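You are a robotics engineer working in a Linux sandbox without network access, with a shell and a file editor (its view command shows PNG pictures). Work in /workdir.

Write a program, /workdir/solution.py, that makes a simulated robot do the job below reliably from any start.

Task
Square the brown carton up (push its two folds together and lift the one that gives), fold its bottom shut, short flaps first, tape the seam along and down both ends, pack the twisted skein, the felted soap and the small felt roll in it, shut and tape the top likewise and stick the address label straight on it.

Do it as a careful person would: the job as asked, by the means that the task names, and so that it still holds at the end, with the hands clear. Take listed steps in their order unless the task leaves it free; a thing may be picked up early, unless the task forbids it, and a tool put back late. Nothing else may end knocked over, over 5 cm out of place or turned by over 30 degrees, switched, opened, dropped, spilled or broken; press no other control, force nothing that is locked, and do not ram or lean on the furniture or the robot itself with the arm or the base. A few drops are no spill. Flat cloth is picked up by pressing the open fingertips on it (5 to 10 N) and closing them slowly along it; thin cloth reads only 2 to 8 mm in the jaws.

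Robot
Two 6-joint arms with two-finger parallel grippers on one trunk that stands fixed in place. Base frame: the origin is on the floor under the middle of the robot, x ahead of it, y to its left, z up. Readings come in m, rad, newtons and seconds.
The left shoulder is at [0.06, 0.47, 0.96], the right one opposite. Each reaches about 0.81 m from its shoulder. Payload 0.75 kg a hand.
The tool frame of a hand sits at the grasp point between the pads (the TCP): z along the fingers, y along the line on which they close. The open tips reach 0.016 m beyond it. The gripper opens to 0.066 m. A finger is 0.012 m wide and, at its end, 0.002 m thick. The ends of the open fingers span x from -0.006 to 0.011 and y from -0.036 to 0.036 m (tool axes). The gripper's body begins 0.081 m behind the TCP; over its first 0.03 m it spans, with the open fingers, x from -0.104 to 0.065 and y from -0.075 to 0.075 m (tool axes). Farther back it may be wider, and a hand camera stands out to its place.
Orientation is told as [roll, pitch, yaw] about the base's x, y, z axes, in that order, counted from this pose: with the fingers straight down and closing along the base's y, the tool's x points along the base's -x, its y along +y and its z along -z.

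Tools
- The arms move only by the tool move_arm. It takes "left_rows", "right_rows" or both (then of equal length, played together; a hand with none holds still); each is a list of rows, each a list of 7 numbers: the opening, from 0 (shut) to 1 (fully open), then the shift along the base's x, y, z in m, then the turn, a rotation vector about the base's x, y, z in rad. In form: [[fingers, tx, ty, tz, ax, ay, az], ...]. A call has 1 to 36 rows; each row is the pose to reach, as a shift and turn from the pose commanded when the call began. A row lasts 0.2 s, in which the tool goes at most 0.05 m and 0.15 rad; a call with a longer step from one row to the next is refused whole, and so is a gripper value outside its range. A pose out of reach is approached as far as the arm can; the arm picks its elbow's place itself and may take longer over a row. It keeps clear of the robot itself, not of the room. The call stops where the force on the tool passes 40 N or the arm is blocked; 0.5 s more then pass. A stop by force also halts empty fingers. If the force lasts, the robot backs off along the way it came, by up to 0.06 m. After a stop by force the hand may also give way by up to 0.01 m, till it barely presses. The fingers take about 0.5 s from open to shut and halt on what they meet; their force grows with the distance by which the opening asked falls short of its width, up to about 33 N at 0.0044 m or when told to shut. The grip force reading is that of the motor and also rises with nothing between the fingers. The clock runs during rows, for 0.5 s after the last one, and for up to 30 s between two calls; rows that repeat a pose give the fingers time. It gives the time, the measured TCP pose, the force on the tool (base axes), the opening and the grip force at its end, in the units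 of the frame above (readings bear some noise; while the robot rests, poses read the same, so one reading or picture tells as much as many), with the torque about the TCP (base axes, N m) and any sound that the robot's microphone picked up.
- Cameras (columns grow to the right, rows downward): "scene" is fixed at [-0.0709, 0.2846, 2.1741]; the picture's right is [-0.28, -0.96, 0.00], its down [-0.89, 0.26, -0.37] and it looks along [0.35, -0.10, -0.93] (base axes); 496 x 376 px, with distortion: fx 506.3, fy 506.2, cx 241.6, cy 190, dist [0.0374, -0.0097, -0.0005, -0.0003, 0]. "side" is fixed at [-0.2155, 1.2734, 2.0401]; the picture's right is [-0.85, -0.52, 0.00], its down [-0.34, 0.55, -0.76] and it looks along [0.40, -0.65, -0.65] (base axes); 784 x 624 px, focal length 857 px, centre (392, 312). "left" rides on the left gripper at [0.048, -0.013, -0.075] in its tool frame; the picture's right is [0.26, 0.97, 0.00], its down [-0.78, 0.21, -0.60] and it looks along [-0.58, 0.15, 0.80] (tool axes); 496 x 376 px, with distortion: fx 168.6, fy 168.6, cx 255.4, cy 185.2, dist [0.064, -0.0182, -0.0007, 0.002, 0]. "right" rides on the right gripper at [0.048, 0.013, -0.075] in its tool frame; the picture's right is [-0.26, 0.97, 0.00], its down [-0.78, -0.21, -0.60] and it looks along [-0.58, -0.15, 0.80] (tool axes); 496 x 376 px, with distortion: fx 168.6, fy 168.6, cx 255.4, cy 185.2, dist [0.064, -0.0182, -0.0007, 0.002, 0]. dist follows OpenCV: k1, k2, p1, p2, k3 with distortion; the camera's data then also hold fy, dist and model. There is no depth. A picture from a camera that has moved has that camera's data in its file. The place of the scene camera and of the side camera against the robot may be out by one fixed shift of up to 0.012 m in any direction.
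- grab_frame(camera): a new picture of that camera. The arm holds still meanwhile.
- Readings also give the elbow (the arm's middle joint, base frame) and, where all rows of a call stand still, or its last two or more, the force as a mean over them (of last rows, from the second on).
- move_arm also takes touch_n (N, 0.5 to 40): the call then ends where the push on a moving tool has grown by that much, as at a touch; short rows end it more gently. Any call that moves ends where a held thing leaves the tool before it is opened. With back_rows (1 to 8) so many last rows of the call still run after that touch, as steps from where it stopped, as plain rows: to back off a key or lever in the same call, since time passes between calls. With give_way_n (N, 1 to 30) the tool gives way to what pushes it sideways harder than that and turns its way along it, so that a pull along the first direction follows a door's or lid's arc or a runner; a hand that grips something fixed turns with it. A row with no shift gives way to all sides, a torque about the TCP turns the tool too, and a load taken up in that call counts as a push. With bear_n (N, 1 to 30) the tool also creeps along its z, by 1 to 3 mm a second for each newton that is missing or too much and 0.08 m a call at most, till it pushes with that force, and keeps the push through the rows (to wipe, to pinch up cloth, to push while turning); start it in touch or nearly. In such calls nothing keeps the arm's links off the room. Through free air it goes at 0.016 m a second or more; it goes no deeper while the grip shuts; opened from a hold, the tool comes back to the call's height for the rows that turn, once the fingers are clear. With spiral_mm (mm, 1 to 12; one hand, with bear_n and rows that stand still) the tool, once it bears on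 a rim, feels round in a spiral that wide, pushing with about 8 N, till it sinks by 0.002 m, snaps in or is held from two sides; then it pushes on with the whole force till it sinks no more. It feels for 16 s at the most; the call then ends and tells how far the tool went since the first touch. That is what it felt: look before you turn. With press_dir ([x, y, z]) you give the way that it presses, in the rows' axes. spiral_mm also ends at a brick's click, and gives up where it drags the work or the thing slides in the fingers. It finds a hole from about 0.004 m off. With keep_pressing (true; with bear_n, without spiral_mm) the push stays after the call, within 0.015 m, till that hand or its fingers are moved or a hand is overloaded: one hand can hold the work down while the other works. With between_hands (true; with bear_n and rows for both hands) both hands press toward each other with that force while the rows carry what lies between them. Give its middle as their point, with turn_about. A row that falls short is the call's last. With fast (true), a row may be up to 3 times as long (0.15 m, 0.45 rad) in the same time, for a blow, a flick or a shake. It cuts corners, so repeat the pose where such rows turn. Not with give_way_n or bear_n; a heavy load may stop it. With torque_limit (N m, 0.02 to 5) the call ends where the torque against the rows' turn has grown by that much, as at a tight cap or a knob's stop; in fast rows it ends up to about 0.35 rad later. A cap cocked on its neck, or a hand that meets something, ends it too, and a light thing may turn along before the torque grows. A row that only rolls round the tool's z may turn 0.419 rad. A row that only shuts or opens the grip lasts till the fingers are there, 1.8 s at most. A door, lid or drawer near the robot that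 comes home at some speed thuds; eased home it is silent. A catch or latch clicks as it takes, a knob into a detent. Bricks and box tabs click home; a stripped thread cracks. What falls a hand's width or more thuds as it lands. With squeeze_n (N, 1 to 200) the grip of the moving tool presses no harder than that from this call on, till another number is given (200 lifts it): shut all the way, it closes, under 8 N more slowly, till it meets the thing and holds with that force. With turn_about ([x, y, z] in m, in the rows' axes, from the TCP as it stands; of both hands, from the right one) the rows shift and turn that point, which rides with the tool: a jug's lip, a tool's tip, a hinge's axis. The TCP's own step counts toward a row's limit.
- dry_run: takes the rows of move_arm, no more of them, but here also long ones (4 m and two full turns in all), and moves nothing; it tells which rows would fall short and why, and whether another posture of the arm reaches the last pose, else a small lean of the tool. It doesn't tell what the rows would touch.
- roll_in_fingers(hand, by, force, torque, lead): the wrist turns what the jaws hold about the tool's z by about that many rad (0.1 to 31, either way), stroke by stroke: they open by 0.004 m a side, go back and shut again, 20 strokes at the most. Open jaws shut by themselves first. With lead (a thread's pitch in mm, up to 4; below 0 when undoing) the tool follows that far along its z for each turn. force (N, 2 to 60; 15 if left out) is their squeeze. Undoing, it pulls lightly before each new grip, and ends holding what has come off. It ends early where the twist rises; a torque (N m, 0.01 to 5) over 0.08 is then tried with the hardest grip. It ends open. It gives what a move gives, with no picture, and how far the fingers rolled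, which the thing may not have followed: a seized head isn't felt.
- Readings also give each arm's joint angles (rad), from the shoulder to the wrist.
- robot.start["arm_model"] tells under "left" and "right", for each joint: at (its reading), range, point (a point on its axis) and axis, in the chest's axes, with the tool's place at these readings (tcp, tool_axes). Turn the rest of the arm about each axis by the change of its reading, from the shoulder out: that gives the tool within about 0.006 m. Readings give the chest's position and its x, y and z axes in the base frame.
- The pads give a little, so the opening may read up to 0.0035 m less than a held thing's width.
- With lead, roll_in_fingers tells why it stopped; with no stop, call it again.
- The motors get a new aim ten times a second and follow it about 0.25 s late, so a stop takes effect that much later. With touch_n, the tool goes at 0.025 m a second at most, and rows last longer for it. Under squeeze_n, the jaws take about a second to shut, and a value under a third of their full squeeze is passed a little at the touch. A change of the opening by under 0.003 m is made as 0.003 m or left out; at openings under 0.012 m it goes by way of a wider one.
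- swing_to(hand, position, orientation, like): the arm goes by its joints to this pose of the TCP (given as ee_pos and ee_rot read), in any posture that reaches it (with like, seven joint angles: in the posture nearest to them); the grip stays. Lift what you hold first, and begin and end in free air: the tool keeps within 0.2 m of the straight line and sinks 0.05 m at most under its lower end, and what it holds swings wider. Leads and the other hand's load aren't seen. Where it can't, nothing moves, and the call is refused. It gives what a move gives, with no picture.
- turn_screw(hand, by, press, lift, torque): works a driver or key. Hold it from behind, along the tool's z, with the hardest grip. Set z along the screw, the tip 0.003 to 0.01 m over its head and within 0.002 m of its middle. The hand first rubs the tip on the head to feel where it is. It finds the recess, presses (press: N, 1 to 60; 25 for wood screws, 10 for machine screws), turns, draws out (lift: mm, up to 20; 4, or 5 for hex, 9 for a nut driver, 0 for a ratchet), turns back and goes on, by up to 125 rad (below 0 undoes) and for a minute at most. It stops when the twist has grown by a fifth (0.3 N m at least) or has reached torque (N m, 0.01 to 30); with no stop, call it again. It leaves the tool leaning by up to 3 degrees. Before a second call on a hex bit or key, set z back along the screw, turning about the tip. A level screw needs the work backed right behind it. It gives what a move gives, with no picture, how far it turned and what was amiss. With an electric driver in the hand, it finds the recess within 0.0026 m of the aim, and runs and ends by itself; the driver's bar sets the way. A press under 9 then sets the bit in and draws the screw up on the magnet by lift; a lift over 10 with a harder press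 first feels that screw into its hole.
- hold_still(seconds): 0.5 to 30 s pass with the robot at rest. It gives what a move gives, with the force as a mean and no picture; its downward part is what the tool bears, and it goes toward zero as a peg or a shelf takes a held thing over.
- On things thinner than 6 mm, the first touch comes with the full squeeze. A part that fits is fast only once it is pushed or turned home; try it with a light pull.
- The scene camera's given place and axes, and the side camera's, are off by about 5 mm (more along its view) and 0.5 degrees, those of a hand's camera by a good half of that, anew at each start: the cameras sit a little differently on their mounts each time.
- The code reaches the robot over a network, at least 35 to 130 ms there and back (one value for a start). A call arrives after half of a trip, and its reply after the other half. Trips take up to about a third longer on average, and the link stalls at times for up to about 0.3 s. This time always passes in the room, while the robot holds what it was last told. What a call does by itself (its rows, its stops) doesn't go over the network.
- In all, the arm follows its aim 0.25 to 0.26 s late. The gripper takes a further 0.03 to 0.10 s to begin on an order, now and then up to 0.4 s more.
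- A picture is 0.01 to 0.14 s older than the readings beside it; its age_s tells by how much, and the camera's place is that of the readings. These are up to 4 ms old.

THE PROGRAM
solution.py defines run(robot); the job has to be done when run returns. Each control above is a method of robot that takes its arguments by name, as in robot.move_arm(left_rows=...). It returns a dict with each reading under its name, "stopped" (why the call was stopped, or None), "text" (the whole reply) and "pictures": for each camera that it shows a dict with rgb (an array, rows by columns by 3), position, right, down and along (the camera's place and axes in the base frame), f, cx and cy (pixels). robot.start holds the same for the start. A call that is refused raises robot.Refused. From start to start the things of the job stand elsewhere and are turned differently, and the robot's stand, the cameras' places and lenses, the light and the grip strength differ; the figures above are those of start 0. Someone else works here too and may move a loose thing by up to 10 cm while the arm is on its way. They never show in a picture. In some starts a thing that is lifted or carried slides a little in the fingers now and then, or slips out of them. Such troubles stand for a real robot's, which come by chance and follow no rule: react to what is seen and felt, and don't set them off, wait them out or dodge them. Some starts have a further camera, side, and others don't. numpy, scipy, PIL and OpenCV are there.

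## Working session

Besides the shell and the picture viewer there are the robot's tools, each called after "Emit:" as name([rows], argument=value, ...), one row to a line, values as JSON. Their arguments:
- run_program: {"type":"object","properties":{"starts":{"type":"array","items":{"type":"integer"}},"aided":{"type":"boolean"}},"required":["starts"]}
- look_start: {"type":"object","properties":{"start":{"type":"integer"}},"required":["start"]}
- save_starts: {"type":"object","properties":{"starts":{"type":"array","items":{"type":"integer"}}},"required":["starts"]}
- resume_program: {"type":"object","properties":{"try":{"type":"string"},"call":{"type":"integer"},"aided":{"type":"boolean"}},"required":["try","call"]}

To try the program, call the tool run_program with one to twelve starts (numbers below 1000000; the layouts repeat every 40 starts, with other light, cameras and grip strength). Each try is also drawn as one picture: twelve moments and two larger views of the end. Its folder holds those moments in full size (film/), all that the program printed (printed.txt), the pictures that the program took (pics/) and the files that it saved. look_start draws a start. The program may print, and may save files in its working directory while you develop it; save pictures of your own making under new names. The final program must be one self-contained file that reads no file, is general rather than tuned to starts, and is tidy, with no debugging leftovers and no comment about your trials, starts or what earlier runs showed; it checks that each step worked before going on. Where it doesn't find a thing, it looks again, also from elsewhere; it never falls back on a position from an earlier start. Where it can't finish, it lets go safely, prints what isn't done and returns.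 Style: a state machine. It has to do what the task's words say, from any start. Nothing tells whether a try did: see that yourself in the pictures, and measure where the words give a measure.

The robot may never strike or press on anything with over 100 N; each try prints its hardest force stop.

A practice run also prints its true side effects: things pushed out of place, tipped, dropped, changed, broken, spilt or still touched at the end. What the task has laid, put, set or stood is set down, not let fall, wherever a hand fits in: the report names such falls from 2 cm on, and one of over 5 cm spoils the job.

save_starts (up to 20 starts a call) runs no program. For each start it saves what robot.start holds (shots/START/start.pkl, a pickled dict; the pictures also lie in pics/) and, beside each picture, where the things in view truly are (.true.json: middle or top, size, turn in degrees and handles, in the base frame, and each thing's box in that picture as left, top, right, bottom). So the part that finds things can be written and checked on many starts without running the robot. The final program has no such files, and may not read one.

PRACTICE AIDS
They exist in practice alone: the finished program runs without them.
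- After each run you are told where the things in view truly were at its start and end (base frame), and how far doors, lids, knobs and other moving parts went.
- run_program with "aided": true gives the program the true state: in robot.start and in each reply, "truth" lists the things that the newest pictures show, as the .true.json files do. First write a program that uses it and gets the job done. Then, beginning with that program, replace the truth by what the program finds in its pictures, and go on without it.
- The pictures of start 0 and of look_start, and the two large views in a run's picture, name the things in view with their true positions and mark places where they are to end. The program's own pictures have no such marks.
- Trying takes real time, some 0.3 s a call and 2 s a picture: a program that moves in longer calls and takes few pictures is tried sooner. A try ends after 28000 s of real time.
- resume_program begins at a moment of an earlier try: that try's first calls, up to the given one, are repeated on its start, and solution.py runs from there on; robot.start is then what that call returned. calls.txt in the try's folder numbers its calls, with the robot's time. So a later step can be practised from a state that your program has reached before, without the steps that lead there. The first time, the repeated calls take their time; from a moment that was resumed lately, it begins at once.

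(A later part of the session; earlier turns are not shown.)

```bash
cd /workdir && sed -n 1,400p dev/src/c_job.py
```

```text
# ---------------------------------------------------------------- the job

TRIES = 12
# Angles of flaps from upright, inward. A short flap only passes between long flaps that are ajar.
AJAR, HALF_SHUT, SHUT = -6.0, 25.0, 87.0
GUN_WEIGHT = 3.5 * Z
# The way of the gun's roller, in stretches of points: toward the far end, up from the top, pitch of the gun, push
# toward the far end and push down.
TO_THE_WALL = [[(0.145, 0.04, -98), (0.14, -0.036, -82)]]
ON_THE_WALL = [[(0.119, -0.036, -79, -8)], [(0.119, -0.032, -79, -9)], [(0.119, -0.026, -80, -10)], [(0.119, -0.022, -81, -11.2)]]
UP_THE_WALL = [[(0.119, -0.018, -82, -8.5), (0.119, 0.002, -90, -8)]]
ONTO_THE_TOP = [[(0.119, 0.009, -102, -6.5), (0.115, 0.017, -112, -3), (0.095, 0.014, -116, 0, 2.5)],
                [(0.067, 0.012, -116, 0, 8)]]
OVER_THE_EDGE = [[(0.085, 0.028, -116), (0.07, 0.028, -116), (0.07, 0.012, -116, 0, 8.5)]]
ALONG_THE_TOP = [[(0.03, 0.012, -110, 0, 8.5)],
                 [(0.0, 0.012, -110, 0, 8.5), (-0.03, 0.012, -115, 0, 8.5)],
                 [(-0.06, 0.012, -125, 0, 8), (-0.08, 0.012, -135, 0, 7.5)],
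                 [(-0.105, 0.012, -146, 0, 7.5), (-0.134, 0.006, -155, 0, 2.5), (-0.132, 0.0, -162)]]
DOWN_THE_WALL = [[(-0.126, -0.007, -162)], [(-0.119, -0.007, -162, 2)], [(-0.119, -0.009, -162, 4)], [(-0.119, -0.011, -162, 6)],
                 [(-0.119, -0.028, -158, 6)], [(-0.119, -0.052, -152, 6)]]
EFFORTS = 1.0, 1.12, 1.25, 1.4
# The things to pack and where each is laid: from the carton's middle toward its far end and to the left, and the height
# from which it is lowered by feel. They keep to the near end, so that the far flap has room to be creased.
ITEMS = {"skein": (-0.025, -0.034, 0.043), "soap": (-0.025, 0.029, 0.05), "roll": (-0.033, -0.007, 0.057)}
SIZES = {"skein": (0.15, 0.038, 0.037), "roll": (0.13, 0.037, 0.038), "soap": (0.082, 0.054, 0.032)}
# Where the left hand looks from at first (x, y, z, heading, tilt, roll); the right hand mirrors it.
SURVEY = [(0.30, 0.42, 1.02, 0, 15, 0), (0.33, 0.45, 0.98, -50, 30, 0), (0.34, 0.33, 1.0, -60, 45, 50),
          (0.33, 0.22, 0.98, -30, 20, 90), (0.28, 0.18, 1.0, -20, 35, 0), (0.32, 0.17, 0.96, -50, 40, -60),
          (0.30, 0.20, 1.0, 20, 35, -40), (0.33, 0.30, 0.97, 40, 25, 0), (0.27, 0.33, 1.03, -15, 45, 0),
          (0.2, 0.27, 1.04, -10, 20, 0)]


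def apart(a, b):
    """How far two places (x, y, yaw) differ, with a turn counted 0.1 m from its middle."""
    return norm(np.subtract(a[:2], b[:2])) + 0.1 * abs(math.radians(wrap(a[2] - b[2], 180)))


def harder(stretches, effort):
    return [[(*point[:3], *(effort * push for push in point[3:])) for point in stretch] for stretch in stretches]


def footprint(name, place):
    """The blocks that a thing fills."""
    parts = {"gun": [((0.04, 0.0085), (0.104, 0.104, 0.058)), ((-0.09, -0.018), (0.13, 0.024, 0.046)), ((0.12, -0.035), (0.07, 0.06, 0.054))],
             "label": [((0.026, 0), (0.13, 0.12, 0.075))]}.get(name) or [((0, 0), SIZES[name])]
    return [block(level(place) + rot(Z, place[2]) @ vec(*middle, size[2] / 2), place[2], size) for middle, size in parts]


def sprawl(place, fingers=True):
    """Balls that fill the room which the flat carton, and the hands at its folds, take on the table."""
    spots = [(x, y, 0.012) for x in (-0.097, -0.04, 0.18, 0.237) for y in np.linspace(-0.113, 0.113, 7)]
    spots += [(-0.128, -0.02, 0.026), (-0.128, 0.02, 0.026), (ramp(place[1], 0.1, 0.15, -0.175, -0.128), 0, 0.022),
              (0.272, -0.01, 0.024), (0.272, 0.01, 0.024)] * fingers
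    return np.array([(*(level(place, TABLE + 0.019) + rot(Z, place[2]) @ vec(x, y, 0)), radius) for x, y, radius in spots])


def lying(place, opening):
    """The carton that lies on a long wall at a place, with the short walls raised by an angle."""
    return Carton("lying", *(place + 0.072 * cos(opening) * heading(place[2])), opening - 90)


class Job:
    """A state machine: each state does one step, checks it and names the next state."""

    def __init__(self, robot):
        self.hands = Hands(robot)
        self.L, self.R, self.eyes = self.hands.L, self.hands.R, Eyes(self.hands)
        self.go, self.solid = self.hands.go, self.hands.solid
        self.places, self.homes, self.flat, self.opening, self.carton, self.front = {}, {}, None, 0, None, 0.2
        self.visits, self.packed, self.taped, self.labelled = collections.Counter(), set(), set(), False
        self.maybe, self.goal, self.seat, self.label_grip, self.label_bite = [], None, None, None, 0.03

    def step(self, state):
        """Run one state and name the next."""
        self.visits[state] += 1
        if self.visits[state] > TRIES:
            return "give_up"
        try:
            return getattr(self, state)()
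        except (Trouble, self.hands.robot.Refused) as trouble:
            print(f"{state}: {trouble}")
            return "done" if state == "give_up" else "recover"

    def next_step(self):
        """The step that the squared carton, as it was last seen, is ready for."""
        pose, (far, left, near, right) = self.carton.pose, self.carton.flaps
        if pose in ("lying", "on end"):
            return "stand_up" if pose == "lying" else "set_upright"
        if pose in self.taped:
            return "tip_over" if pose == "bottom up" else "press_label" if self.label_on_top() is not None else "take_label"
        if self.to_pack:
            return "pick" if max(left, right) < -25 else "spread"
        if min(left, right) > 72:
            return "check_tape"
        if right > HALF_SHUT:
            return "shove" if self.astray else "fold_near" if abs(left) < 12 else "fold_right"
        if not -14 < left < (3 if pose == "upright" else 14):
            return "spread" if left > 0 else "gather"
        creased = far > SHUT - 4 * min(self.visits["crease_far"], 4) and self.visits["crease_far"] > self.visits["fold_right"]
        return "fold_near" if creased and near > 30 else "fold_short"

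    @property
    def to_pack(self):
        return [name for name in ITEMS if name not in self.packed and self.carton.pose == "upright"]

    # ------------------------------------------------------------ mishaps

    def put_back(self, arm):
        """Set the thing in this hand down at its home."""
        name = arm.holds
        place, way = self.homes[name]
        if name == "gun":
            way = [(p - axes @ (self.seat[0] + self.seat[1] @ HANDLE), axes) for p, axes in way]
        self.hands.enter(arm, [(0.0,)], lambda: way)
        self.go({arm: [way[1], (way[2][0] + 0.002 * Z, None, None, 0.3 * GUN_WEIGHT * (name == "gun"))]}, step=0.009)
        self.hands.jaws([arm], 1, NONE)
        self.note(name, place)
        self.go({arm: way[0]})

    def free_hands(self):
        """Set down what the hands hold, but for the label, and back them off. What has slipped out is sought below."""
        for arm in (self.R, self.L):
            if arm.holds in self.homes and arm.width < 0.012:
                self.places[arm.holds], arm.holds = level(arm.p, self.places[arm.holds][2]), None
            if arm.holds == "carton":
                self.hands.lower(arm, 0.06 * (arm.width > 0.001))
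            if arm.holds == "carton" or not arm.holds and arm.width > 0.001:
                self.let_go(arm)
            if arm.holds == "gun":
                self.go({arm: (arm.aim[0] + 0.025 * unit(level(arm.p + arm.R @ self.roller - self.carton.top, 0)), None, None, GUN_WEIGHT)}, step=0.008)
                bent = [arm.eased(max(arm.aim_q[2], elbow)) for elbow in (0.7, 0.78, 0.86, 0.95)]
                below = self.solid["stand"] + self.solid["table"]
                self.go({arm: [arm.aim] + [(p, axes) for p, axes in bent if not overlap(arm.balls(p - 0.02 * Z, axes), below)]}, swing=0.05)
            back = 0.08 * level(arm.shoulder - arm.p, 0) + np.clip(1.1 - arm.p[2], 0.0, 0.12) * Z
            self.go({arm: (arm.aim[0] + back, None, None, NONE)}, step=0.015)
            self.hands.settle(arm, within=0.006)
            if arm.holds in self.homes:
                self.put_back(arm)

    def recover(self):
        self.free_hands()
        if self.carton and self.gun_astray and self.visits["drag_gun"] < 4:
            return "drag_gun"
        return "survey" if not self.carton else "inspect_lying" if self.carton.pose == "lying" and not self.maybe else "inspect"

    def give_up(self):
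        steps = {"square the carton up": self.opening > 72, "shut and tape its bottom": "bottom up" in self.taped,
                 **{f"pack the {name}": name in self.packed for name in ITEMS},
                 "shut and tape its top": "upright" in self.taped, "stick the label on straight": self.labelled}
        print("Not done:", ", ".join(step for step, done in steps.items() if not done))
        self.free_hands()
        return "done"

    # ------------------------------------------------------------ looking

    def lookout(self, arm, target, bearing=105, rise=42, away=0.27):
        """A pose from which the hand's camera has a target clear of the fingers."""
        toward = bearing * arm.side
        return target + away * (cos(rise) * heading(toward) + sin(rise) * Z), lean(toward + 180, 78 - rise), 1, NONE

    def note(self, name, place):
        self.places[name], self.solid[name] = place, footprint(name, place)

    def locate(self, name, arm):
        """Find a thing anew: from where the hand is, else from other sides. Tells whether it lay as it was thought to."""
        old, views = self.places[name], [self.eyes.look(arm), self.eyes.look()]
        for bearing in (None, 130, 175, 90):
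            if bearing:
                self.hands.travel({arm: self.lookout(arm, level(old), -bearing, 55, 0.3)})
                views = views[-2:] + [self.eyes.look(arm), self.eyes.look()]
            place, score = spot(name, views, old, 0.25 if bearing else 0.13)
            if score > 0.45:
                self.note(name, level(place, old[2] + wrap(place[2] - old[2], period(name))))
                return not bearing and apart(old, place) < 0.015
        raise Trouble(f"the {name} is not to be seen")

    def lies_before(self, arm, name):
        """Whether a hand that is close to a thing sees it in its place."""
        view, place = self.eyes.look(arm), self.places[name]
        if name == "label":
            off, share = label_offset(view, place)
            return share > 0.45 and norm(off) < 0.02
        return apart(spot(name, [view], place, 0.13)[0], place) < 0.025

    def reach_for(self, arm, name, options, way_for):
        """Go to the second point of the best way to a thing, and see at both points that it still lies there. Gives that way."""
        for attempt in range(5):
            chosen = self.hands.enter(arm, options, way_for, [name])
            if self.locate(name, arm):
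                way = way_for(*chosen)
                self.go({arm: way[1]}, free=True)
                if attempt > 1 or self.lies_before(arm, name):
                    return way
                self.go({arm: way[0]})
        raise Trouble(f"the {name} does not stay where it is seen")

    def taken(self, arm, name, home, way):
        """Note that a hand has taken a thing, where it is to be put back, and the way down to there."""
        arm.holds, self.solid[name], self.homes[name] = name, [], (home, [pose[:2] for pose in way])

    def watch(self, *arms, flaps=()):
        """Find the carton anew, and the angles of these flaps; these arms are free to go and look."""
        for bearing, span, least in ((105, 0.13, 0.72), (135, 0.13, 0.68), (80, 0.24, 0.64)):
            if arms:
                self.hands.travel({arm: self.lookout(arm, self.carton.middle + 0.03 * Z, bearing, 51, 0.29) for arm in arms})
            numbers, share, carton = find_carton([self.carton] + self.maybe, self.eyes.look_all(), flaps, span)
            if share > least:
                carton.numbers = numbers
                self.carton, self.solid["carton"], self.maybe = carton, carton.blocks(), []
                return
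        raise Trouble("the carton does not show as it should")

    def confirm(self):
        """Make sure that nobody has moved the carton while a hand was on its way."""
        numbers, share, carton = find_carton([self.carton], self.eyes.look_all(), (), 0.13)
        if share > 0.68 and apart(numbers, carton.numbers) > 0.015:
            carton.numbers = numbers
            raise Trouble("the carton has been moved")

    def inspect(self):
        """Look at the squared carton with the free hands, and name the step that it is ready for."""
        loose = self.carton.pose in {"bottom up", "upright"} - self.taped
        self.watch(*(arm for arm in (self.L, self.R) if not arm.holds), flaps=FLAPS * loose)
        return self.next_step()

    def watch_lying(self, wide=0.132, unmoved=0.72):
        """Find the lying carton anew, flat or opened by some angle; tells whether it shows. unmoved: how well it must in its old place."""
        views = self.eyes.look_all()

        def find(place, angle, span):
            if angle < 5:
                return *find_flat(views, place, span, min(40, 8 + 230 * span)), 0
            numbers, share = lying(place, angle).fit(views, span)
            return numbers[:3] + 0.072 * sin(numbers[3]) * heading(numbers[2]), share, 90 + numbers[3]

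        others = sorted((a for a in (0, 12, 26, 42, 58, 74, 88) if abs(a - self.opening) > 5), key=lambda a: abs(a - self.opening))
        for angle, span in [(self.opening, 0.024), (self.opening, wide)] + [(a, wide) for a in others]:
            place, share, angle = find(self.flat, angle, span)
            if share > 0.6:
                place, share, angle = find(place, angle, 0.006)
            if share > (unmoved if apart(place, self.flat) < 0.006 else 0.72):
                self.flat, self.opening, self.carton = place, angle, lying(place, angle)
                self.solid["carton"] = self.carton.blocks() if angle else []
                return True
        return False

    def lies_still(self):
        place, opening = self.flat, self.opening
        return self.watch_lying(unmoved=0.63) and apart(place, self.flat) < 0.008 and abs(opening - self.opening) < 6

    def inspect_lying(self):
        """Look at the lying carton with both hands, and name the step that it is ready for."""
        middle = level(self.flat, TABLE + 0.07 * sin(self.opening)) + 0.07 * cos(self.opening) * heading(self.flat[2])
        for bearing, away, wide in ((125, 0.27, 0.132), (100, 0.33, 0.25)):
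            self.hands.travel({arm: self.lookout(arm, middle, bearing, away=away) for arm in (self.L, self.R)})
            if self.watch_lying(wide):
                return "make_room" if self.opening < 25 else "flatten" if self.opening < 72 else "stand_up"
        raise Trouble("the lying carton is not to be seen")

    def survey(self):
        """Look round with both hands, calibrate on what is seen and find the things."""
        self.solid["back"], views = [between((0.5, -1, 0), (1, 1, 1.04))], []
        for x, y, z, toward, tilt, roll in SURVEY:
            self.hands.travel({arm: (vec(x, y * arm.side, z), lean(toward * arm.side, tilt, roll * arm.side), 1)
                               for arm in (self.L, self.R)})
            views += [self.eyes.look(self.L), self.eyes.look(self.R)]
        views.append(self.eyes.look())
        self.flat, share = self.eyes.calibrate(views)
        if share < 0.55:
            return "survey"
        self.front = table_front(views)
        self.solid["back"] = [between((self.front + 0.35, -0.02, 0), (1, 0.7, 1.04)), between((self.front + 0.49, -1, 0), (1, 1, 1.1))]
        for name in PARTS:
            side = 1 if name in ITEMS else -1
            place, score = spot(name, [v for v in views if not v.arm or v.arm.side == side], (self.front + 0.2, 0.36 * side), 0.3)
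            if score < 0.4:
                return "survey"
            self.note(name, place)
        self.carton, self.homes["gun"] = lying(self.flat, 0), (self.places["gun"], [])
        return "make_room"

    # ------------------------------------------------------------ squaring the carton

    def berth(self, yaw, wish, nearest=0.36, gap=0.045):
        """A place for the standing carton at the table's front, as near to the y wished for as other things allow."""
        x = max(nearest, self.front + 0.03 + 0.05 * abs(cos(yaw)) + 0.025 * abs(sin(yaw)))
        rim = np.array([rot(Z, yaw) @ vec(a, b, 0.03) for a in np.linspace(-0.105, 0.105, 5) for b in (-0.07, 0, 0.07)])
        things = [b for name in ITEMS for b in self.solid.get(name, [])]
        hand = self.R.balls(*self.to_handle(self.homes["gun"][0], 25, 0)[-1])

        def cost(y):
            balls = np.column_stack([rim + vec(x, y, TABLE), np.full(len(rim), gap)])
            walls = block((x, y, TABLE), yaw, (LONG + 0.03, SHORT + 0.03, 0.36))
            return abs(y - wish) + 8 * overlap(balls, self.solid["gun"]) + 5 * overlap(balls, things) + 8 * overlap(hand, [walls])

        return vec(x, min(np.arange(-0.08, 0.12, 0.005), key=cost), yaw)

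    def taping_berth(self):
        """With the seam across the right arm, the gun reaches both of its ends."""
        place = self.berth(ramp(self.front, 0.33, 0.38, -27, -35), ramp(self.front, 0.29, 0.37, 0.015, -0.01),
                           0.385 if self.carton.pose == "upright" else 0.36, 0.028)
        return level(place, azimuth(place - self.R.shoulder) - ramp(self.R.range_to(place), 0.62, 0.65, 84, 87.5))

    @property
    def astray(self):
        return apart(self.carton.numbers, self.taping_berth()) > 0.035 + 0.01 * self.visits["shove"]

    @property
    def packing_y(self):
        """The farther off the table is, the nearer to the left arm the carton is packed."""
        return ramp(self.front, 0.28, 0.38, 0.04, 0.09)

    def crowding(self, place, fingers=True):
        """How much the flat carton would run into other things at this place."""
        balls = sprawl(place, fingers)
        return overlap(balls, self.solid["gun"]) + 0.5 * overlap(balls, [b for name in ITEMS for b in self.solid[name]])

    def hindrance(self, name, place):
        """How much a thing to pack would be in the way at this place: of squaring, or of the hand beside the open carton."""
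        return overlap(sprawl(self.goal), footprint(name, place)) + max(0.0, self.packing_y + 0.21 - place[1])

    def make_room(self):
        """Choose where both hands get at the flat carton's folds, and name what has to be done first.

        A tape gun that keeps the carton too far from the right arm is moved aside by less than it may be out of place.
        """
        def cost(place):
            left, right = (level(place) + along * heading(place[2]) for along in (-0.12, 0.26))
            return (10 * self.crowding(place) + 3 * max(0.0, abs(place[0] - x - 0.01) - 0.02) + max(0.0, abs(place[1] - 0.12) - 0.04)
                    + 4 * max(0.0, self.R.range_to(right) - 0.58) + 0.004 * max(0.0, abs(place[2] + 86) - 8)
                    + 0.05 * max(0.0, place[2] + 25 - azimuth(left - self.L.shoulder))
                    + 0.3 * apart(place, self.flat) + 5 * self.crowding((place + self.flat) / 2, False))

        if not self.visits["drag_gun"] and self.R.range_to(self.taping_berth()) > 0.645:
            self.homes["gun"] = self.places["gun"] - 0.03 * Y, []
            return "drag_gun"
        x = max(0.37, self.front + 0.07)
        best = min((vec(x + dx, self.flat[1] + dy, yaw) for dx in (-0.015, 0, 0.02, 0.04)
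                    for dy in np.arange(-0.1, 0.061, 0.01) for yaw in range(-102, -69, 6)), key=cost)
        stays = cost(self.flat) < cost(best) + 0.07 * (1 + self.visits["slide"])
        self.goal = self.flat if stays else best
        if self.visits["clear"] < 5 and any(self.hindrance(name, self.places[name]) > 0.004 for name in ITEMS):
            return "clear"
        return "square" if stays else "slide"

    def clear(self):
        """Lay the thing that is most in the way aside."""
        L, name = self.L, max(ITEMS, key=lambda name: self.hindrance(name, self.places[name]))
        others = [b for other in ITEMS if other != name for b in self.solid[other]]

        def dislike(place):
            spots = [(k * SIZES[name][0], 0) for k in (-0.4, 0.4)] + [(0, -0.022), (0, 0.022)]
            room = np.array([(*(level(place, TABLE + 0.019) + rot(Z, place[2]) @ vec(x, y, 0)), 0.04) for x, y in spots])
            return 60 * (overlap(room, others) + self.hindrance(name, place - 0.025 * Y)) + apart(place, self.places[name])

        def down(*place):
            return [(level(place, L.aim[0][2] + z), rot(Z, place[2] - azimuth(-L.aim[1][:, 0])) @ L.aim[1]) for z in (0.06, 0.025, 0)]

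        if self.grasp(name):
            leftmost = max(0.39, *(self.places[other][1] for other in ITEMS))
            places = [vec(x, y, yaw) for x in np.arange(max(0.31, self.front + 0.08), self.front + 0.26, 0.02)
                      for y in np.arange(leftmost, 0.25, -0.015) for yaw in (-25, 0, 25)]
            place = self.hands.choose(L, [(dislike(place), *place) for place in places], down)[0]
            self.taken(L, name, vec(*place), down(*place))
            self.go({L: (L.aim[0] + 0.06 * Z,)}, step=0.015)
            self.put_back(L)
        return "make_room"

    def slide(self):
        """Drag the flat carton to its goal under the fingertips; to turn it takes both hands."""
        start, goal = self.flat, self.goal

        def drag(along, toward, tilt):
            R, places = lean(toward, tilt), [start + (goal - start) * k for k in (0, 0.5, 1)]
            way = [tip_at(level(p, TABLE + 0.007) + along * heading(p[2]), rot(Z, p[2] - start[2]) @ R, 1,
                          4 * units(level(p - start, 0)) - 6 * Z) for p in places]
            return [(way[0][0] + (0.06 + SHORT * sin(self.opening)) * Z, R, 1, NONE)] + way + [(way[-1][0] + 0.1 * Z, way[-1][1], 1, NONE)]

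        def options(arm, *alongs):
            return {arm: [(5 * abs(along - 0.07) + 0.02 * tilt, along, azimuth(level(start) + along * heading(start[2]) - arm.shoulder), tilt)
                          for along in alongs or (-0.03, 0.02, 0.07, 0.12, 0.17) for tilt in (0, 6, 12)]}

        def cost(team):
            return sum(self.hands.choose(arm, team[arm], drag)[2] for arm in team) + 0.2 * abs(goal[2] - start[2]) * (len(team) == 1)

        team = min(options(self.L), options(self.R), {**options(self.L, -0.06), **options(self.R, 0.2)}, key=cost)
        ways = {arm: drag(*self.hands.enter(arm, team[arm], drag)) for arm in team}
        if self.lies_still():
            self.go({arm: way[1:-1] for arm, way in ways.items()}, step=0.01)
            self.go({arm: (arm.p + 0.08 * Z, None, None, NONE) for arm in team})
            self.flat = goal
        return "inspect_lying"

    def square(self):
        """Push the two folds together, lift the right one, and bend the walls well over so that they spring back square."""
        L, R, yaw, ajar = self.L, self.R, self.flat[2], max(0.0, self.opening - 3)
        e, shift, effort = heading(yaw), np.clip(self.flat[1] - 0.05, 0.05, 0.12), ramp(self.visits["square"], 1, 4, 1, 1.4)
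        left, right = level(self.flat) - 0.128 * e, level(self.flat) + 0.268 * e
```

```bash
cd /workdir && sed -n 400,740p dev/src/c_job.py
```

```text
        left, right = level(self.flat) - 0.128 * e, level(self.flat) + 0.268 * e

        def arc(angle):
            return SHORT * ((cos(angle) - 1) * e + sin(angle) * Z)

        def both(up, inward=0.0, force=0.0):
            return {L: tip_at(left + inward * e + up * Z, lean(yaw, 4), 0.6, force * e),
                    R: tip_at(right - inward * e + up * Z, lean(yaw + 180, 14), 0, -force * e)}

        def lifted(angles, effort=1.0):
            ways = {L: [], R: []}
            for angle in angles:
                force = min(effort * np.interp(angle, [0, 10, 30, 60, 90], [19, 17, 10, 7, 6]), L.hardest(e), R.hardest(e))
                slide = ramp(angle, 30, 90, 0, 1)
                ways[L].append(tip_at(left + slide * (shift * e + 0.012 * Z), lean(yaw, ramp(angle, 14, 85, 4, 52)), None, force * e))
                ways[R].append(tip_at(right + slide * (shift * e - 0.025 * Z) + arc(angle), lean(yaw + 180, ramp(angle, 40, 90, 14, 0)), None, -force * e))
            return ways

        def over(angle, force):
            return tip_at(top + 0.125 * (cos(angle) * e + (sin(angle) - 1) * Z),
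                          lean(yaw + 160, ramp(angle, 100, 140, 0, 25), -20), None, force * (-4 * e - 10 * Z))

        self.hands.travel({arm: (p, axes, 1) for arm, (p, axes, *_) in both(0.09).items()})
        if not self.lies_still():
            return "inspect_lying"
        self.go(both(0.015), step=0.02, free=True)
        self.hands.settle(L, R, within=0.003)
        self.go(both(-0.006), step=0.005)
        left[2], right[2] = L.tip[2] + 0.0028, R.tip[2] + 0.005
        right += arc(ajar)
        self.go(both(0.0), step=0.005)
        self.hands.creep(both(0.0, 0.018), 4)
        self.go(both(0.0, 0.02, 2), step=0.005)
        left, right = L.tip, R.tip - arc(ajar)
        self.go(lifted([ajar], effort), step=0.005)
        span = norm(L.tip - R.tip)
        self.go(lifted([angle for angle in (2, 4, 6, 8, 10, 14, 18, 22, 26, 30) if angle > ajar], effort), step=0.006)
        if not ramp(ajar, 0, 22, 0.004, -0.002) < span - norm(L.tip - R.tip) < 0.03:
            self.go(lifted([20, 10, 4], 0.4), step=0.01)
            self.go({arm: [(arm.p + k * 0.02 * e + 0.005 * Z, None, None, NONE), (arm.p + k * 0.04 * e + 0.09 * Z,)]
                     for arm, k in ((L, -1), (R, 1))})
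            return "inspect_lying"
        self.go(lifted(range(40, 91, 10)), step=0.01)
        self.flat, self.opening, top = self.flat + shift * e, 84, R.tip - 0.004 * Z
        self.go({R: tip_at(top, R.aim[1], None, -5 * e - 10 * Z)}, step=0.005)
        self.go({L: [tip_at(L.tip + 0.05 * Z - 0.03 * e, L.aim[1], None, NONE), tip_at(left + 0.19 * Z - 0.1 * e, lean(yaw, 13))]})
        self.go({R: [over(angle, ramp(angle, 90, 120, 1, 0.3)) for angle in range(95, 151, 5)]}, step=0.01)
        self.go({R: [over(angle, 0) for angle in range(150, 99, -10)] + [(top + 0.06 * Z,), (top + 0.1 * Z + 0.02 * e,)]}, step=0.02)
        self.solid["carton"] = lying(self.flat, self.opening).blocks()
        return "inspect_lying"

    def flatten(self):
        """Press a carton that is only ajar flat again, to begin anew."""
        e, axes = heading(self.flat[2]), lean(self.flat[2] + 180, 10)
        way = [tip_at(level(self.flat, TABLE + 0.004) + (0.05 + SHORT * cos(angle)) * e + SHORT * sin(angle) * Z, axes, 1, -5 * Z)
               for angle in np.linspace(self.opening, 0, 8)]
        self.hands.travel({self.R: (way[0][0] + 0.04 * Z, axes, 1)})
        self.go({self.R: way + [(way[-1][0] + 0.1 * Z, axes, 1, NONE)]}, step=0.015)
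        self.opening = 8
        return "inspect_lying"

    # ------------------------------------------------------------ holding the carton by a flap

    def pinch(self, arm, flap, options, onward=lambda p, R, *more: []):
        """Take hold of a flap. Options: dislike, along, tilt, roll and what more the way onward needs. Gives that way."""
        def way(along, tilt, roll, *more):
            p, R = self.carton.pinched(flap, self.carton.flaps[flap], along, tilt, roll)
            off = self.carton.pinched(flap, self.carton.flaps[flap], along, tilt, roll, 0.11)[0]
            poses = [(off - 0.02 * R[:, 2], R, 1, NONE), (p, R)] + onward(p, R, *more)
            return poses + [self.withdrawn(*poses[-1])]

        chosen = self.hands.enter(arm, options, way)
        poses = way(*chosen)
        self.confirm()
        self.go({arm: poses[1]}, step=0.015)
        self.hands.jaws([arm], 0)
        if not 0.001 < arm.width < 0.009:
            raise Trouble("no flap is between the fingers")
        arm.holds = "carton"
        return poses[2:-1], *chosen[3:]

    @staticmethod
    def withdrawn(p, R):
        return p - 0.035 * R[:, 2] + 0.025 * Z, R

    def let_go(self, *arms):
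        self.hands.jaws(arms, 1, NONE)
        self.go({arm: self.withdrawn(*arm.aim) for arm in arms})

    def swing(self, p, R, after, heights, sense=1):
        """The way of a hand that holds the carton while this turns into another pose; heights are those of its middle."""
        start, axis = self.carton, sense * rotvec(after.attitude @ self.carton.attitude.T)
        way = []
        for k, height in zip(np.linspace(0, 1, len(heights)), heights):
            Q = rot(Z, start.yaw + k * (after.yaw - start.yaw)) @ turn(k * axis) @ rot(Z, -start.yaw)
            way.append((level(start.middle + k * (after.middle - start.middle), TABLE + height) + Q @ (p - start.middle), Q @ R))
        return way

    def expect(self, after):
        """The carton is about to be moved; till it is seen again, it may also be as it was."""
        self.carton, self.solid["carton"], self.maybe = after, after.blocks(), [self.carton]

    def set_down(self, arm, way, after):
        self.expect(after)
        self.go({arm: way[:-1]}, step=0.025)
        self.go({arm: (*way[-1], None, -2 * Z)}, step=0.01)

    def carry(self, arm, place):
        """Slide the carton, which this hand holds, to a place."""
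        after, lift = self.carton.at(place), self.carton.lift
        self.set_down(arm, self.swing(*arm.aim, after, (lift + 0.004, lift + 0.01, lift + 0.01, lift + 0.01, lift + 0.008, lift)), after)

    def stand_up(self):
        """Take a short bottom flap and stand the carton on its other end; its weight shears it meanwhile."""
        goals = {yaw: Carton("bottom up", *self.berth(yaw, 0.03), -20) for yaw in (-85, -70, -55)}

        def onward(p, R, yaw):
            return self.swing(p, R, goals[yaw], (0.074, 0.13, 0.17, 0.18, 0.185, 0.175, 0.16, 0.1215))

        options = [(0.01 * abs(tilt - 45) + 0.01 * abs(yaw + 85) + 5 * abs(along + 0.015), along, tilt, roll, yaw)
                   for along in (-0.015, -0.04) for tilt in (30, 45, 55) for roll in (0, 180) for yaw in goals]
        way, yaw = self.pinch(self.L, NEAR, options, onward)
        self.set_down(self.L, way, goals[yaw])
        self.let_go(self.L)
        return self.inspect()

    # ------------------------------------------------------------ shutting an end

    def hold(self, arm, along, place):
        """Take the right long flap toward one end, raise it upright, slide the carton to a place, and press it down."""
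        carton, after = self.carton, Carton(self.carton.pose, *place)

        def onward(p, axes, *grasp):
            raised = [carton.pinched(RIGHT, angle, *grasp) for angle in np.linspace(carton.flaps[RIGHT], AJAR, 4)]
            return raised + self.swing(*raised[-1], after, [after.lift] * 3)

        grasps = [(along, -np.sign(along) * tilt, roll) for tilt in (0, 10, 20, 30, 42) for roll in (0, 180)]
        way, *_ = self.pinch(arm, RIGHT, [(0.02 * abs(abs(grasp[1]) - 20), *grasp, *grasp) for grasp in grasps], onward)
        self.go({arm: [(*pose, None, -2 * Z) for pose in way[:4]]}, step=0.012)
        carton.flaps[RIGHT] = AJAR
        if apart(after.numbers, carton.numbers) > 0.025:
            self.carry(arm, place)
        self.go({arm: (None, None, None, -4 * Z)})
        self.watch(self.hands.other(arm))

    def push_short(self, flap, angles, aside, tilt, grip, force):
        """The way of two fingertips on a short flap, so far to the left of its middle."""
        inward, left = self.carton.crease(flap)[2], heading(self.carton.yaw + 90)
        axes = lean(azimuth(inward), tilt)
        arc = [tip_at(self.carton.on_flap(flap, angle, 0.05, 0.003) + aside * left, axes, grip, force * (cos(angle) * inward - sin(angle) * Z))
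               for angle in angles]
        return [(arc[0][0] - 0.06 * inward + 0.02 * Z, axes, grip, NONE), (arc[0][0] - 0.025 * inward, axes)] + arc

    def true_up(self):
        """Take a short flap in each hand, and bring the walls square while the carton slides to lie between the arms."""
        yaw = ramp(self.R.range_to(self.berth(-80, 0.02)), 0.61, 0.65, -80, -98)
        after, grasps = Carton(self.carton.pose, *self.berth(yaw, 0.02)), {}

        def onward(flap, *grasp):
            stages = [Carton(after.pose, *numbers) for numbers in np.linspace(self.carton.numbers[:4], after.numbers[:4], 5)]
            return [stage.pinched(flap, 0, *grasp) for stage in stages] + [after.pinched(flap, 8, *grasp)]

        for arm, flap, side in ((self.L, NEAR, -1), (self.R, FAR, 1)):
            options = [(0.02 * abs(tilt - 10), *grasp, flap, *grasp) for tilt in (-10, 0, 10, 20, 30, 42)
                       for grasp in [(0.025 * side, tilt * side, 90 - 90 * side)]]
            _, *grasps[arm] = self.pinch(arm, flap, options, lambda p, R, *grasp: onward(*grasp))
            if arm is self.L and (self.carton.yaw > -32 or self.R.range_to(self.carton.crease(FAR)[0]) > 0.64):
                self.carry(arm, after.numbers[:3])
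                self.watch(self.R)
        ways = {arm: onward(*grasp) for arm, grasp in grasps.items()}
        after.flaps[:] = self.carton.flaps
        self.expect(after)
        self.go({arm: [(*pose, None, -1.5 * Z) for pose in way] for arm, way in ways.items()}, step=0.012)
        self.hands.jaws(ways, 0.45, NONE)

    def fold_short(self):
        """Push both short flaps in at once, so that the pushes cancel."""
        def push(flap):
            inward, way = carton.crease(flap)[2], []
            for angle in range(0, 101, 10):
                axes = rot(np.cross(inward, Z), ramp(angle, 0, 60, 5, 25)) @ lean(carton.yaw + 90, 10)
                point = carton.on_flap(flap, angle, 0.052, 0.002) + 0.025 * heading(carton.yaw + 90)
                way.append(tip_at(point + 0.015 * axes[:, 1] * np.sign(axes[:, 1] @ inward), axes, 0.45,
                                  ramp(angle, 0, 30, 0, 4) * (cos(angle) * inward - sin(angle) * Z)))
            return way

        fresh = max(self.carton.flaps[[FAR, NEAR]]) < 14
        if fresh:
            self.true_up()
        carton = self.carton
        ways = {self.L: push(NEAR), self.R: push(FAR)}
        if not fresh:
            self.hands.travel({arm: (way[0][0] + 0.05 * Z, *way[0][1:]) for arm, way in ways.items()})
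            self.confirm()
        self.go(ways, step=0.01)
        carton.flaps[[FAR, NEAR]] = 60, 100
        self.leave_flap(self.R, FAR)
        self.watch(flaps=[FAR])
        if carton.flaps[FAR] > 40:
            return "crease_far"
        self.leave_flap(self.L, NEAR)
        self.inspect()
        return "spread"

    def leave_flap(self, arm, flap):
        inward = self.carton.crease(flap)[2]
        self.go({arm: [(arm.aim[0] + up * Z - out * inward, None, None, NONE) for up, out in ((0.055, 0.03), (0.1, 0.1))]}, step=0.02)

    def crease_far(self):
        """Pinch the far flap well down toward its wall, so that it stays shut by itself."""
        R, carton = self.R, self.carton
        middle, _, inward, _ = carton.crease(FAR)

        def press(tilt):
            aside = ramp(tilt, 18, 26, 0.028, 0.038) * heading(carton.yaw + 90)
            return [tip_at(middle + (inside - 0.036) * inward + aside + z * Z, lean(carton.yaw + 90, tilt), 1)
                    for inside, z in ((0.03, 0.11), (0.035, 0.05), (0.046, 0.015), (0.046, -0.006), (0.042, -0.028))]

        way = press(*self.hands.enter(R, [(0.02 * tilt, tilt) for tilt in (6, 12, 18, 26)], press, ["carton"]))
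        self.go({R: way[1]}, free=True)
        self.go({R: way[2:]}, step=0.01)
        self.go({R: [(R.aim[0] - 0.002 * inward, None, grip) for grip in (0.8, 0.6, 0.4)]})
        self.hands.jaws([R], 0.19 if self.visits["crease_far"] == 1 else 0)
        self.hands.jaws([R], 1)
        self.go({R: way[0]}, step=0.02)
        self.leave_flap(self.L, NEAR)
        carton.flaps[[FAR, NEAR]] = 100, 60
        return self.inspect()

    def fold_near(self):
        """Slide the carton to where it is taped; there one finger keeps the near flap down and the other backs the left wall."""
        L, R = self.L, self.R
        if self.carton.flaps[RIGHT] <= HALF_SHUT:
            self.hold(R, -0.035, self.taping_berth())
        carton, seam, left = self.carton, heading(self.carton.yaw), heading(self.carton.yaw + 90)
        way = self.push_short(NEAR, np.linspace(25, 102, 7), 0.077, 35, 1, 2.5)
        self.hands.travel({L: (way[0][0] - 0.02 * seam, *way[0][1:])})
        self.go({L: (way[1][0] - 0.02 * seam,)}, free=True)
        self.go({L: way[2:] + [(way[-1][0] - 0.033 * (1 - grip) * left, None, grip) for grip in (0.85, 0.7, 0.55, 0.44)]}, step=0.01)
        carton.flaps[NEAR] = 100
        self.let_go(R)
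        self.watch(R)
        if norm(L.tip - carton.on_flap(NEAR, 100, 0.05) - 0.0585 * left) > 0.02:
            raise Trouble("the near flap has not gone down")
        return "fold_right"

    def fold_right(self):
        """Fold the right long flap over the short ones, pushing against the left hand."""
        L, R, carton = self.L, self.R, self.carton
        inward, angles = carton.crease(RIGHT)[2], np.linspace(min(0.0, carton.flaps[RIGHT]), 90, 10)

        def push(skew, tilt, roll):
            axes = lean(azimuth(inward) + skew, tilt, roll)
            shift = -0.027 * heading(carton.yaw) - 0.034 * axes[:, 1] * np.sign(axes[2, 1])
            arc = [tip_at(carton.on_flap(RIGHT, angle, ramp(angle, 45, 90, 0.056, 0.045), 0.004) + shift, axes, 1,
                          5 * cos(angle) * inward - np.interp(angle, [0, 45, 90], [2, 5, 12]) * Z) for angle in angles]
            return [(arc[0][0] - 0.05 * inward + 0.02 * Z, axes, 1), (arc[0][0] - 0.03 * inward, axes)] + arc

        options = [(0.02 * abs(skew) + 0.02 * abs(tilt - 45), skew, tilt, roll) for skew in (0, 12, 24) for tilt in (35, 45, 55) for roll in (90, -90)]
        way = push(*self.hands.enter(R, options, push))
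        self.go({R: way[1]}, free=True)
        self.go({R: way[2:], L: [(None, None, None, -4.5 * cos(angle) * inward - 2.5 * Z) for angle in angles]}, step=0.012)
        if R.p[2] > R.aim[0][2] + 0.012:
            self.go({R: way[-3:] + way[-1:] * 8}, step=0.006)
        carton.flaps[RIGHT], before = 90, carton.numbers.copy()
        self.watch()
        if R.p[2] > R.aim[0][2] + 0.012 or apart(before, carton.numbers) > 0.03:
            raise Trouble("the right flap has not gone down")
        return "fold_left"

    def fold_left(self):
        """Fold the left long flap, and hold both long flaps down with the left hand."""
        L, R, carton = self.L, self.R, self.carton
        inward, axes = carton.crease(LEFT)[2], lean(carton.yaw, 35)

        def straddle(angle):
            grip = ramp(angle, 60, 90, 1, 0.8)
            point = carton.on_flap(LEFT, angle, ramp(angle, 0, 90, 0.055, 0.048), 0.0025) - 0.072 * heading(carton.yaw)
            return tip_at(point + 0.033 * grip * inward, axes, grip,
                          ramp(angle, 0, 20, 0, 6) * cos(angle) * inward - np.interp(angle, [0, 60, 90], [0, 6, 16]) * Z)

        way = [straddle(angle) for angle in (-40, -25, 0, 10, 20, 30, 45, 55, 65, 75, 85, 90) if angle > min(carton.flaps[LEFT], 90) - 15]
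        if norm(L.tip - carton.top) > 0.12:
            self.hands.travel({L: (way[0][0] + 0.04 * Z, axes, 1, NONE)})
        else:
            self.go({L: [(L.aim[0] + 0.025 * Z - 0.004 * inward, None, None, NONE), (L.aim[0] + 0.05 * Z - 0.006 * inward, axes, 1)]}, step=0.015)
        self.go({L: way}, step=0.01)
        self.go({R: [(R.p + 0.03 * Z, None, None, NONE), (R.p + 0.08 * Z + 0.06 * inward,)]})
        carton.flaps[:] = 90
        self.watch(R, flaps=[LEFT, RIGHT])
        if min(carton.flaps[[LEFT, RIGHT]]) < 40 or abs(L.tip[2] - carton.top[2]) > 0.009 or self.astray:
            raise Trouble("the long flaps have not gone down as they should")
        return "take_gun"

    # ------------------------------------------------------------ taping

    def to_handle(self, place, tilt, skew, behind=0.0, roll=180):
        """The way down to the tape gun's handle; it slants where the arm would be too stretched to lift the gun."""
        p, axes = level(place, TABLE + 0.029) + rot(Z, place[2]) @ (HANDLE - behind * X), lean(place[2] + skew, tilt, roll)
        back = ramp(self.R.range_to(p), 0.56, 0.63, 0, 0.06) * heading(place[2])
        return [(p + z * Z - k * back, axes, 0.85) for z, k in ((0.13, 1), (0.062, 0), (0, 0))]

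    @property
    def gun_astray(self):
        return norm((self.places["gun"] - self.homes["gun"][0]) * vec(1, 1, 0.0015)) > 0.02

    def hemming(self, *grasp):
        """How deep the hand at the gun's handle, fingers and all, would reach into what stands around."""
        return overlap(self.R.balls(*self.to_handle(self.places["gun"], *grasp)[2]), self.solid["label"] + self.solid.get("carton", []))

    def seat_cost(self, seat):
        way = self.taping(seat)
        return self.R.rate(way)[0] + 40 * max(0.0, self.R.postures(*way[1][:2])[1] + 0.04)

    def grasp_gun(self, options, yielding=0.0):
        """Shut the right hand on the gun's handle; tells whether it holds it. Its home yields by a share to where it lies."""
        R, old = self.R, self.homes["gun"][0]

        def home():
            return old + yielding * (self.places["gun"] - old)

        way = self.reach_for(R, "gun", options, lambda *grasp: self.to_handle(self.places["gun"], *grasp) + self.to_handle(home(), *grasp)[::-1])
        if yielding and self.gun_astray and self.hemming(35, 0) > 0.004:
            raise Trouble("the fingers have no room at the tape gun")
        self.go({R: way[2]}, step=0.012)
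        self.hands.jaws([R], 0)
        if not 0.018 < R.width < 0.026:
            self.let_go(R)
            return False
        self.taken(R, "gun", home(), way[:2:-1])
        return True

    def drag_gun(self):
        """Slide the tape gun to its home, by the part of its handle that the fingers get at."""
        R = self.R
        self.locate("gun", R)
        grasps = [(tilt, 0, behind, roll) for tilt in (-20, 0, 20, 35) for behind in (0, 0.04, 0.08) for roll in (0, 180)]
        if self.gun_astray and self.grasp_gun([(100 * self.hemming(*grasp) + 10 * grasp[2], *grasp) for grasp in grasps]):
            (home, way), R.holds = self.homes["gun"], None
            self.go({R: (*way[2], None, 0.5 * GUN_WEIGHT)}, step=0.005, swing=0.04)
            self.note("gun", home)
```

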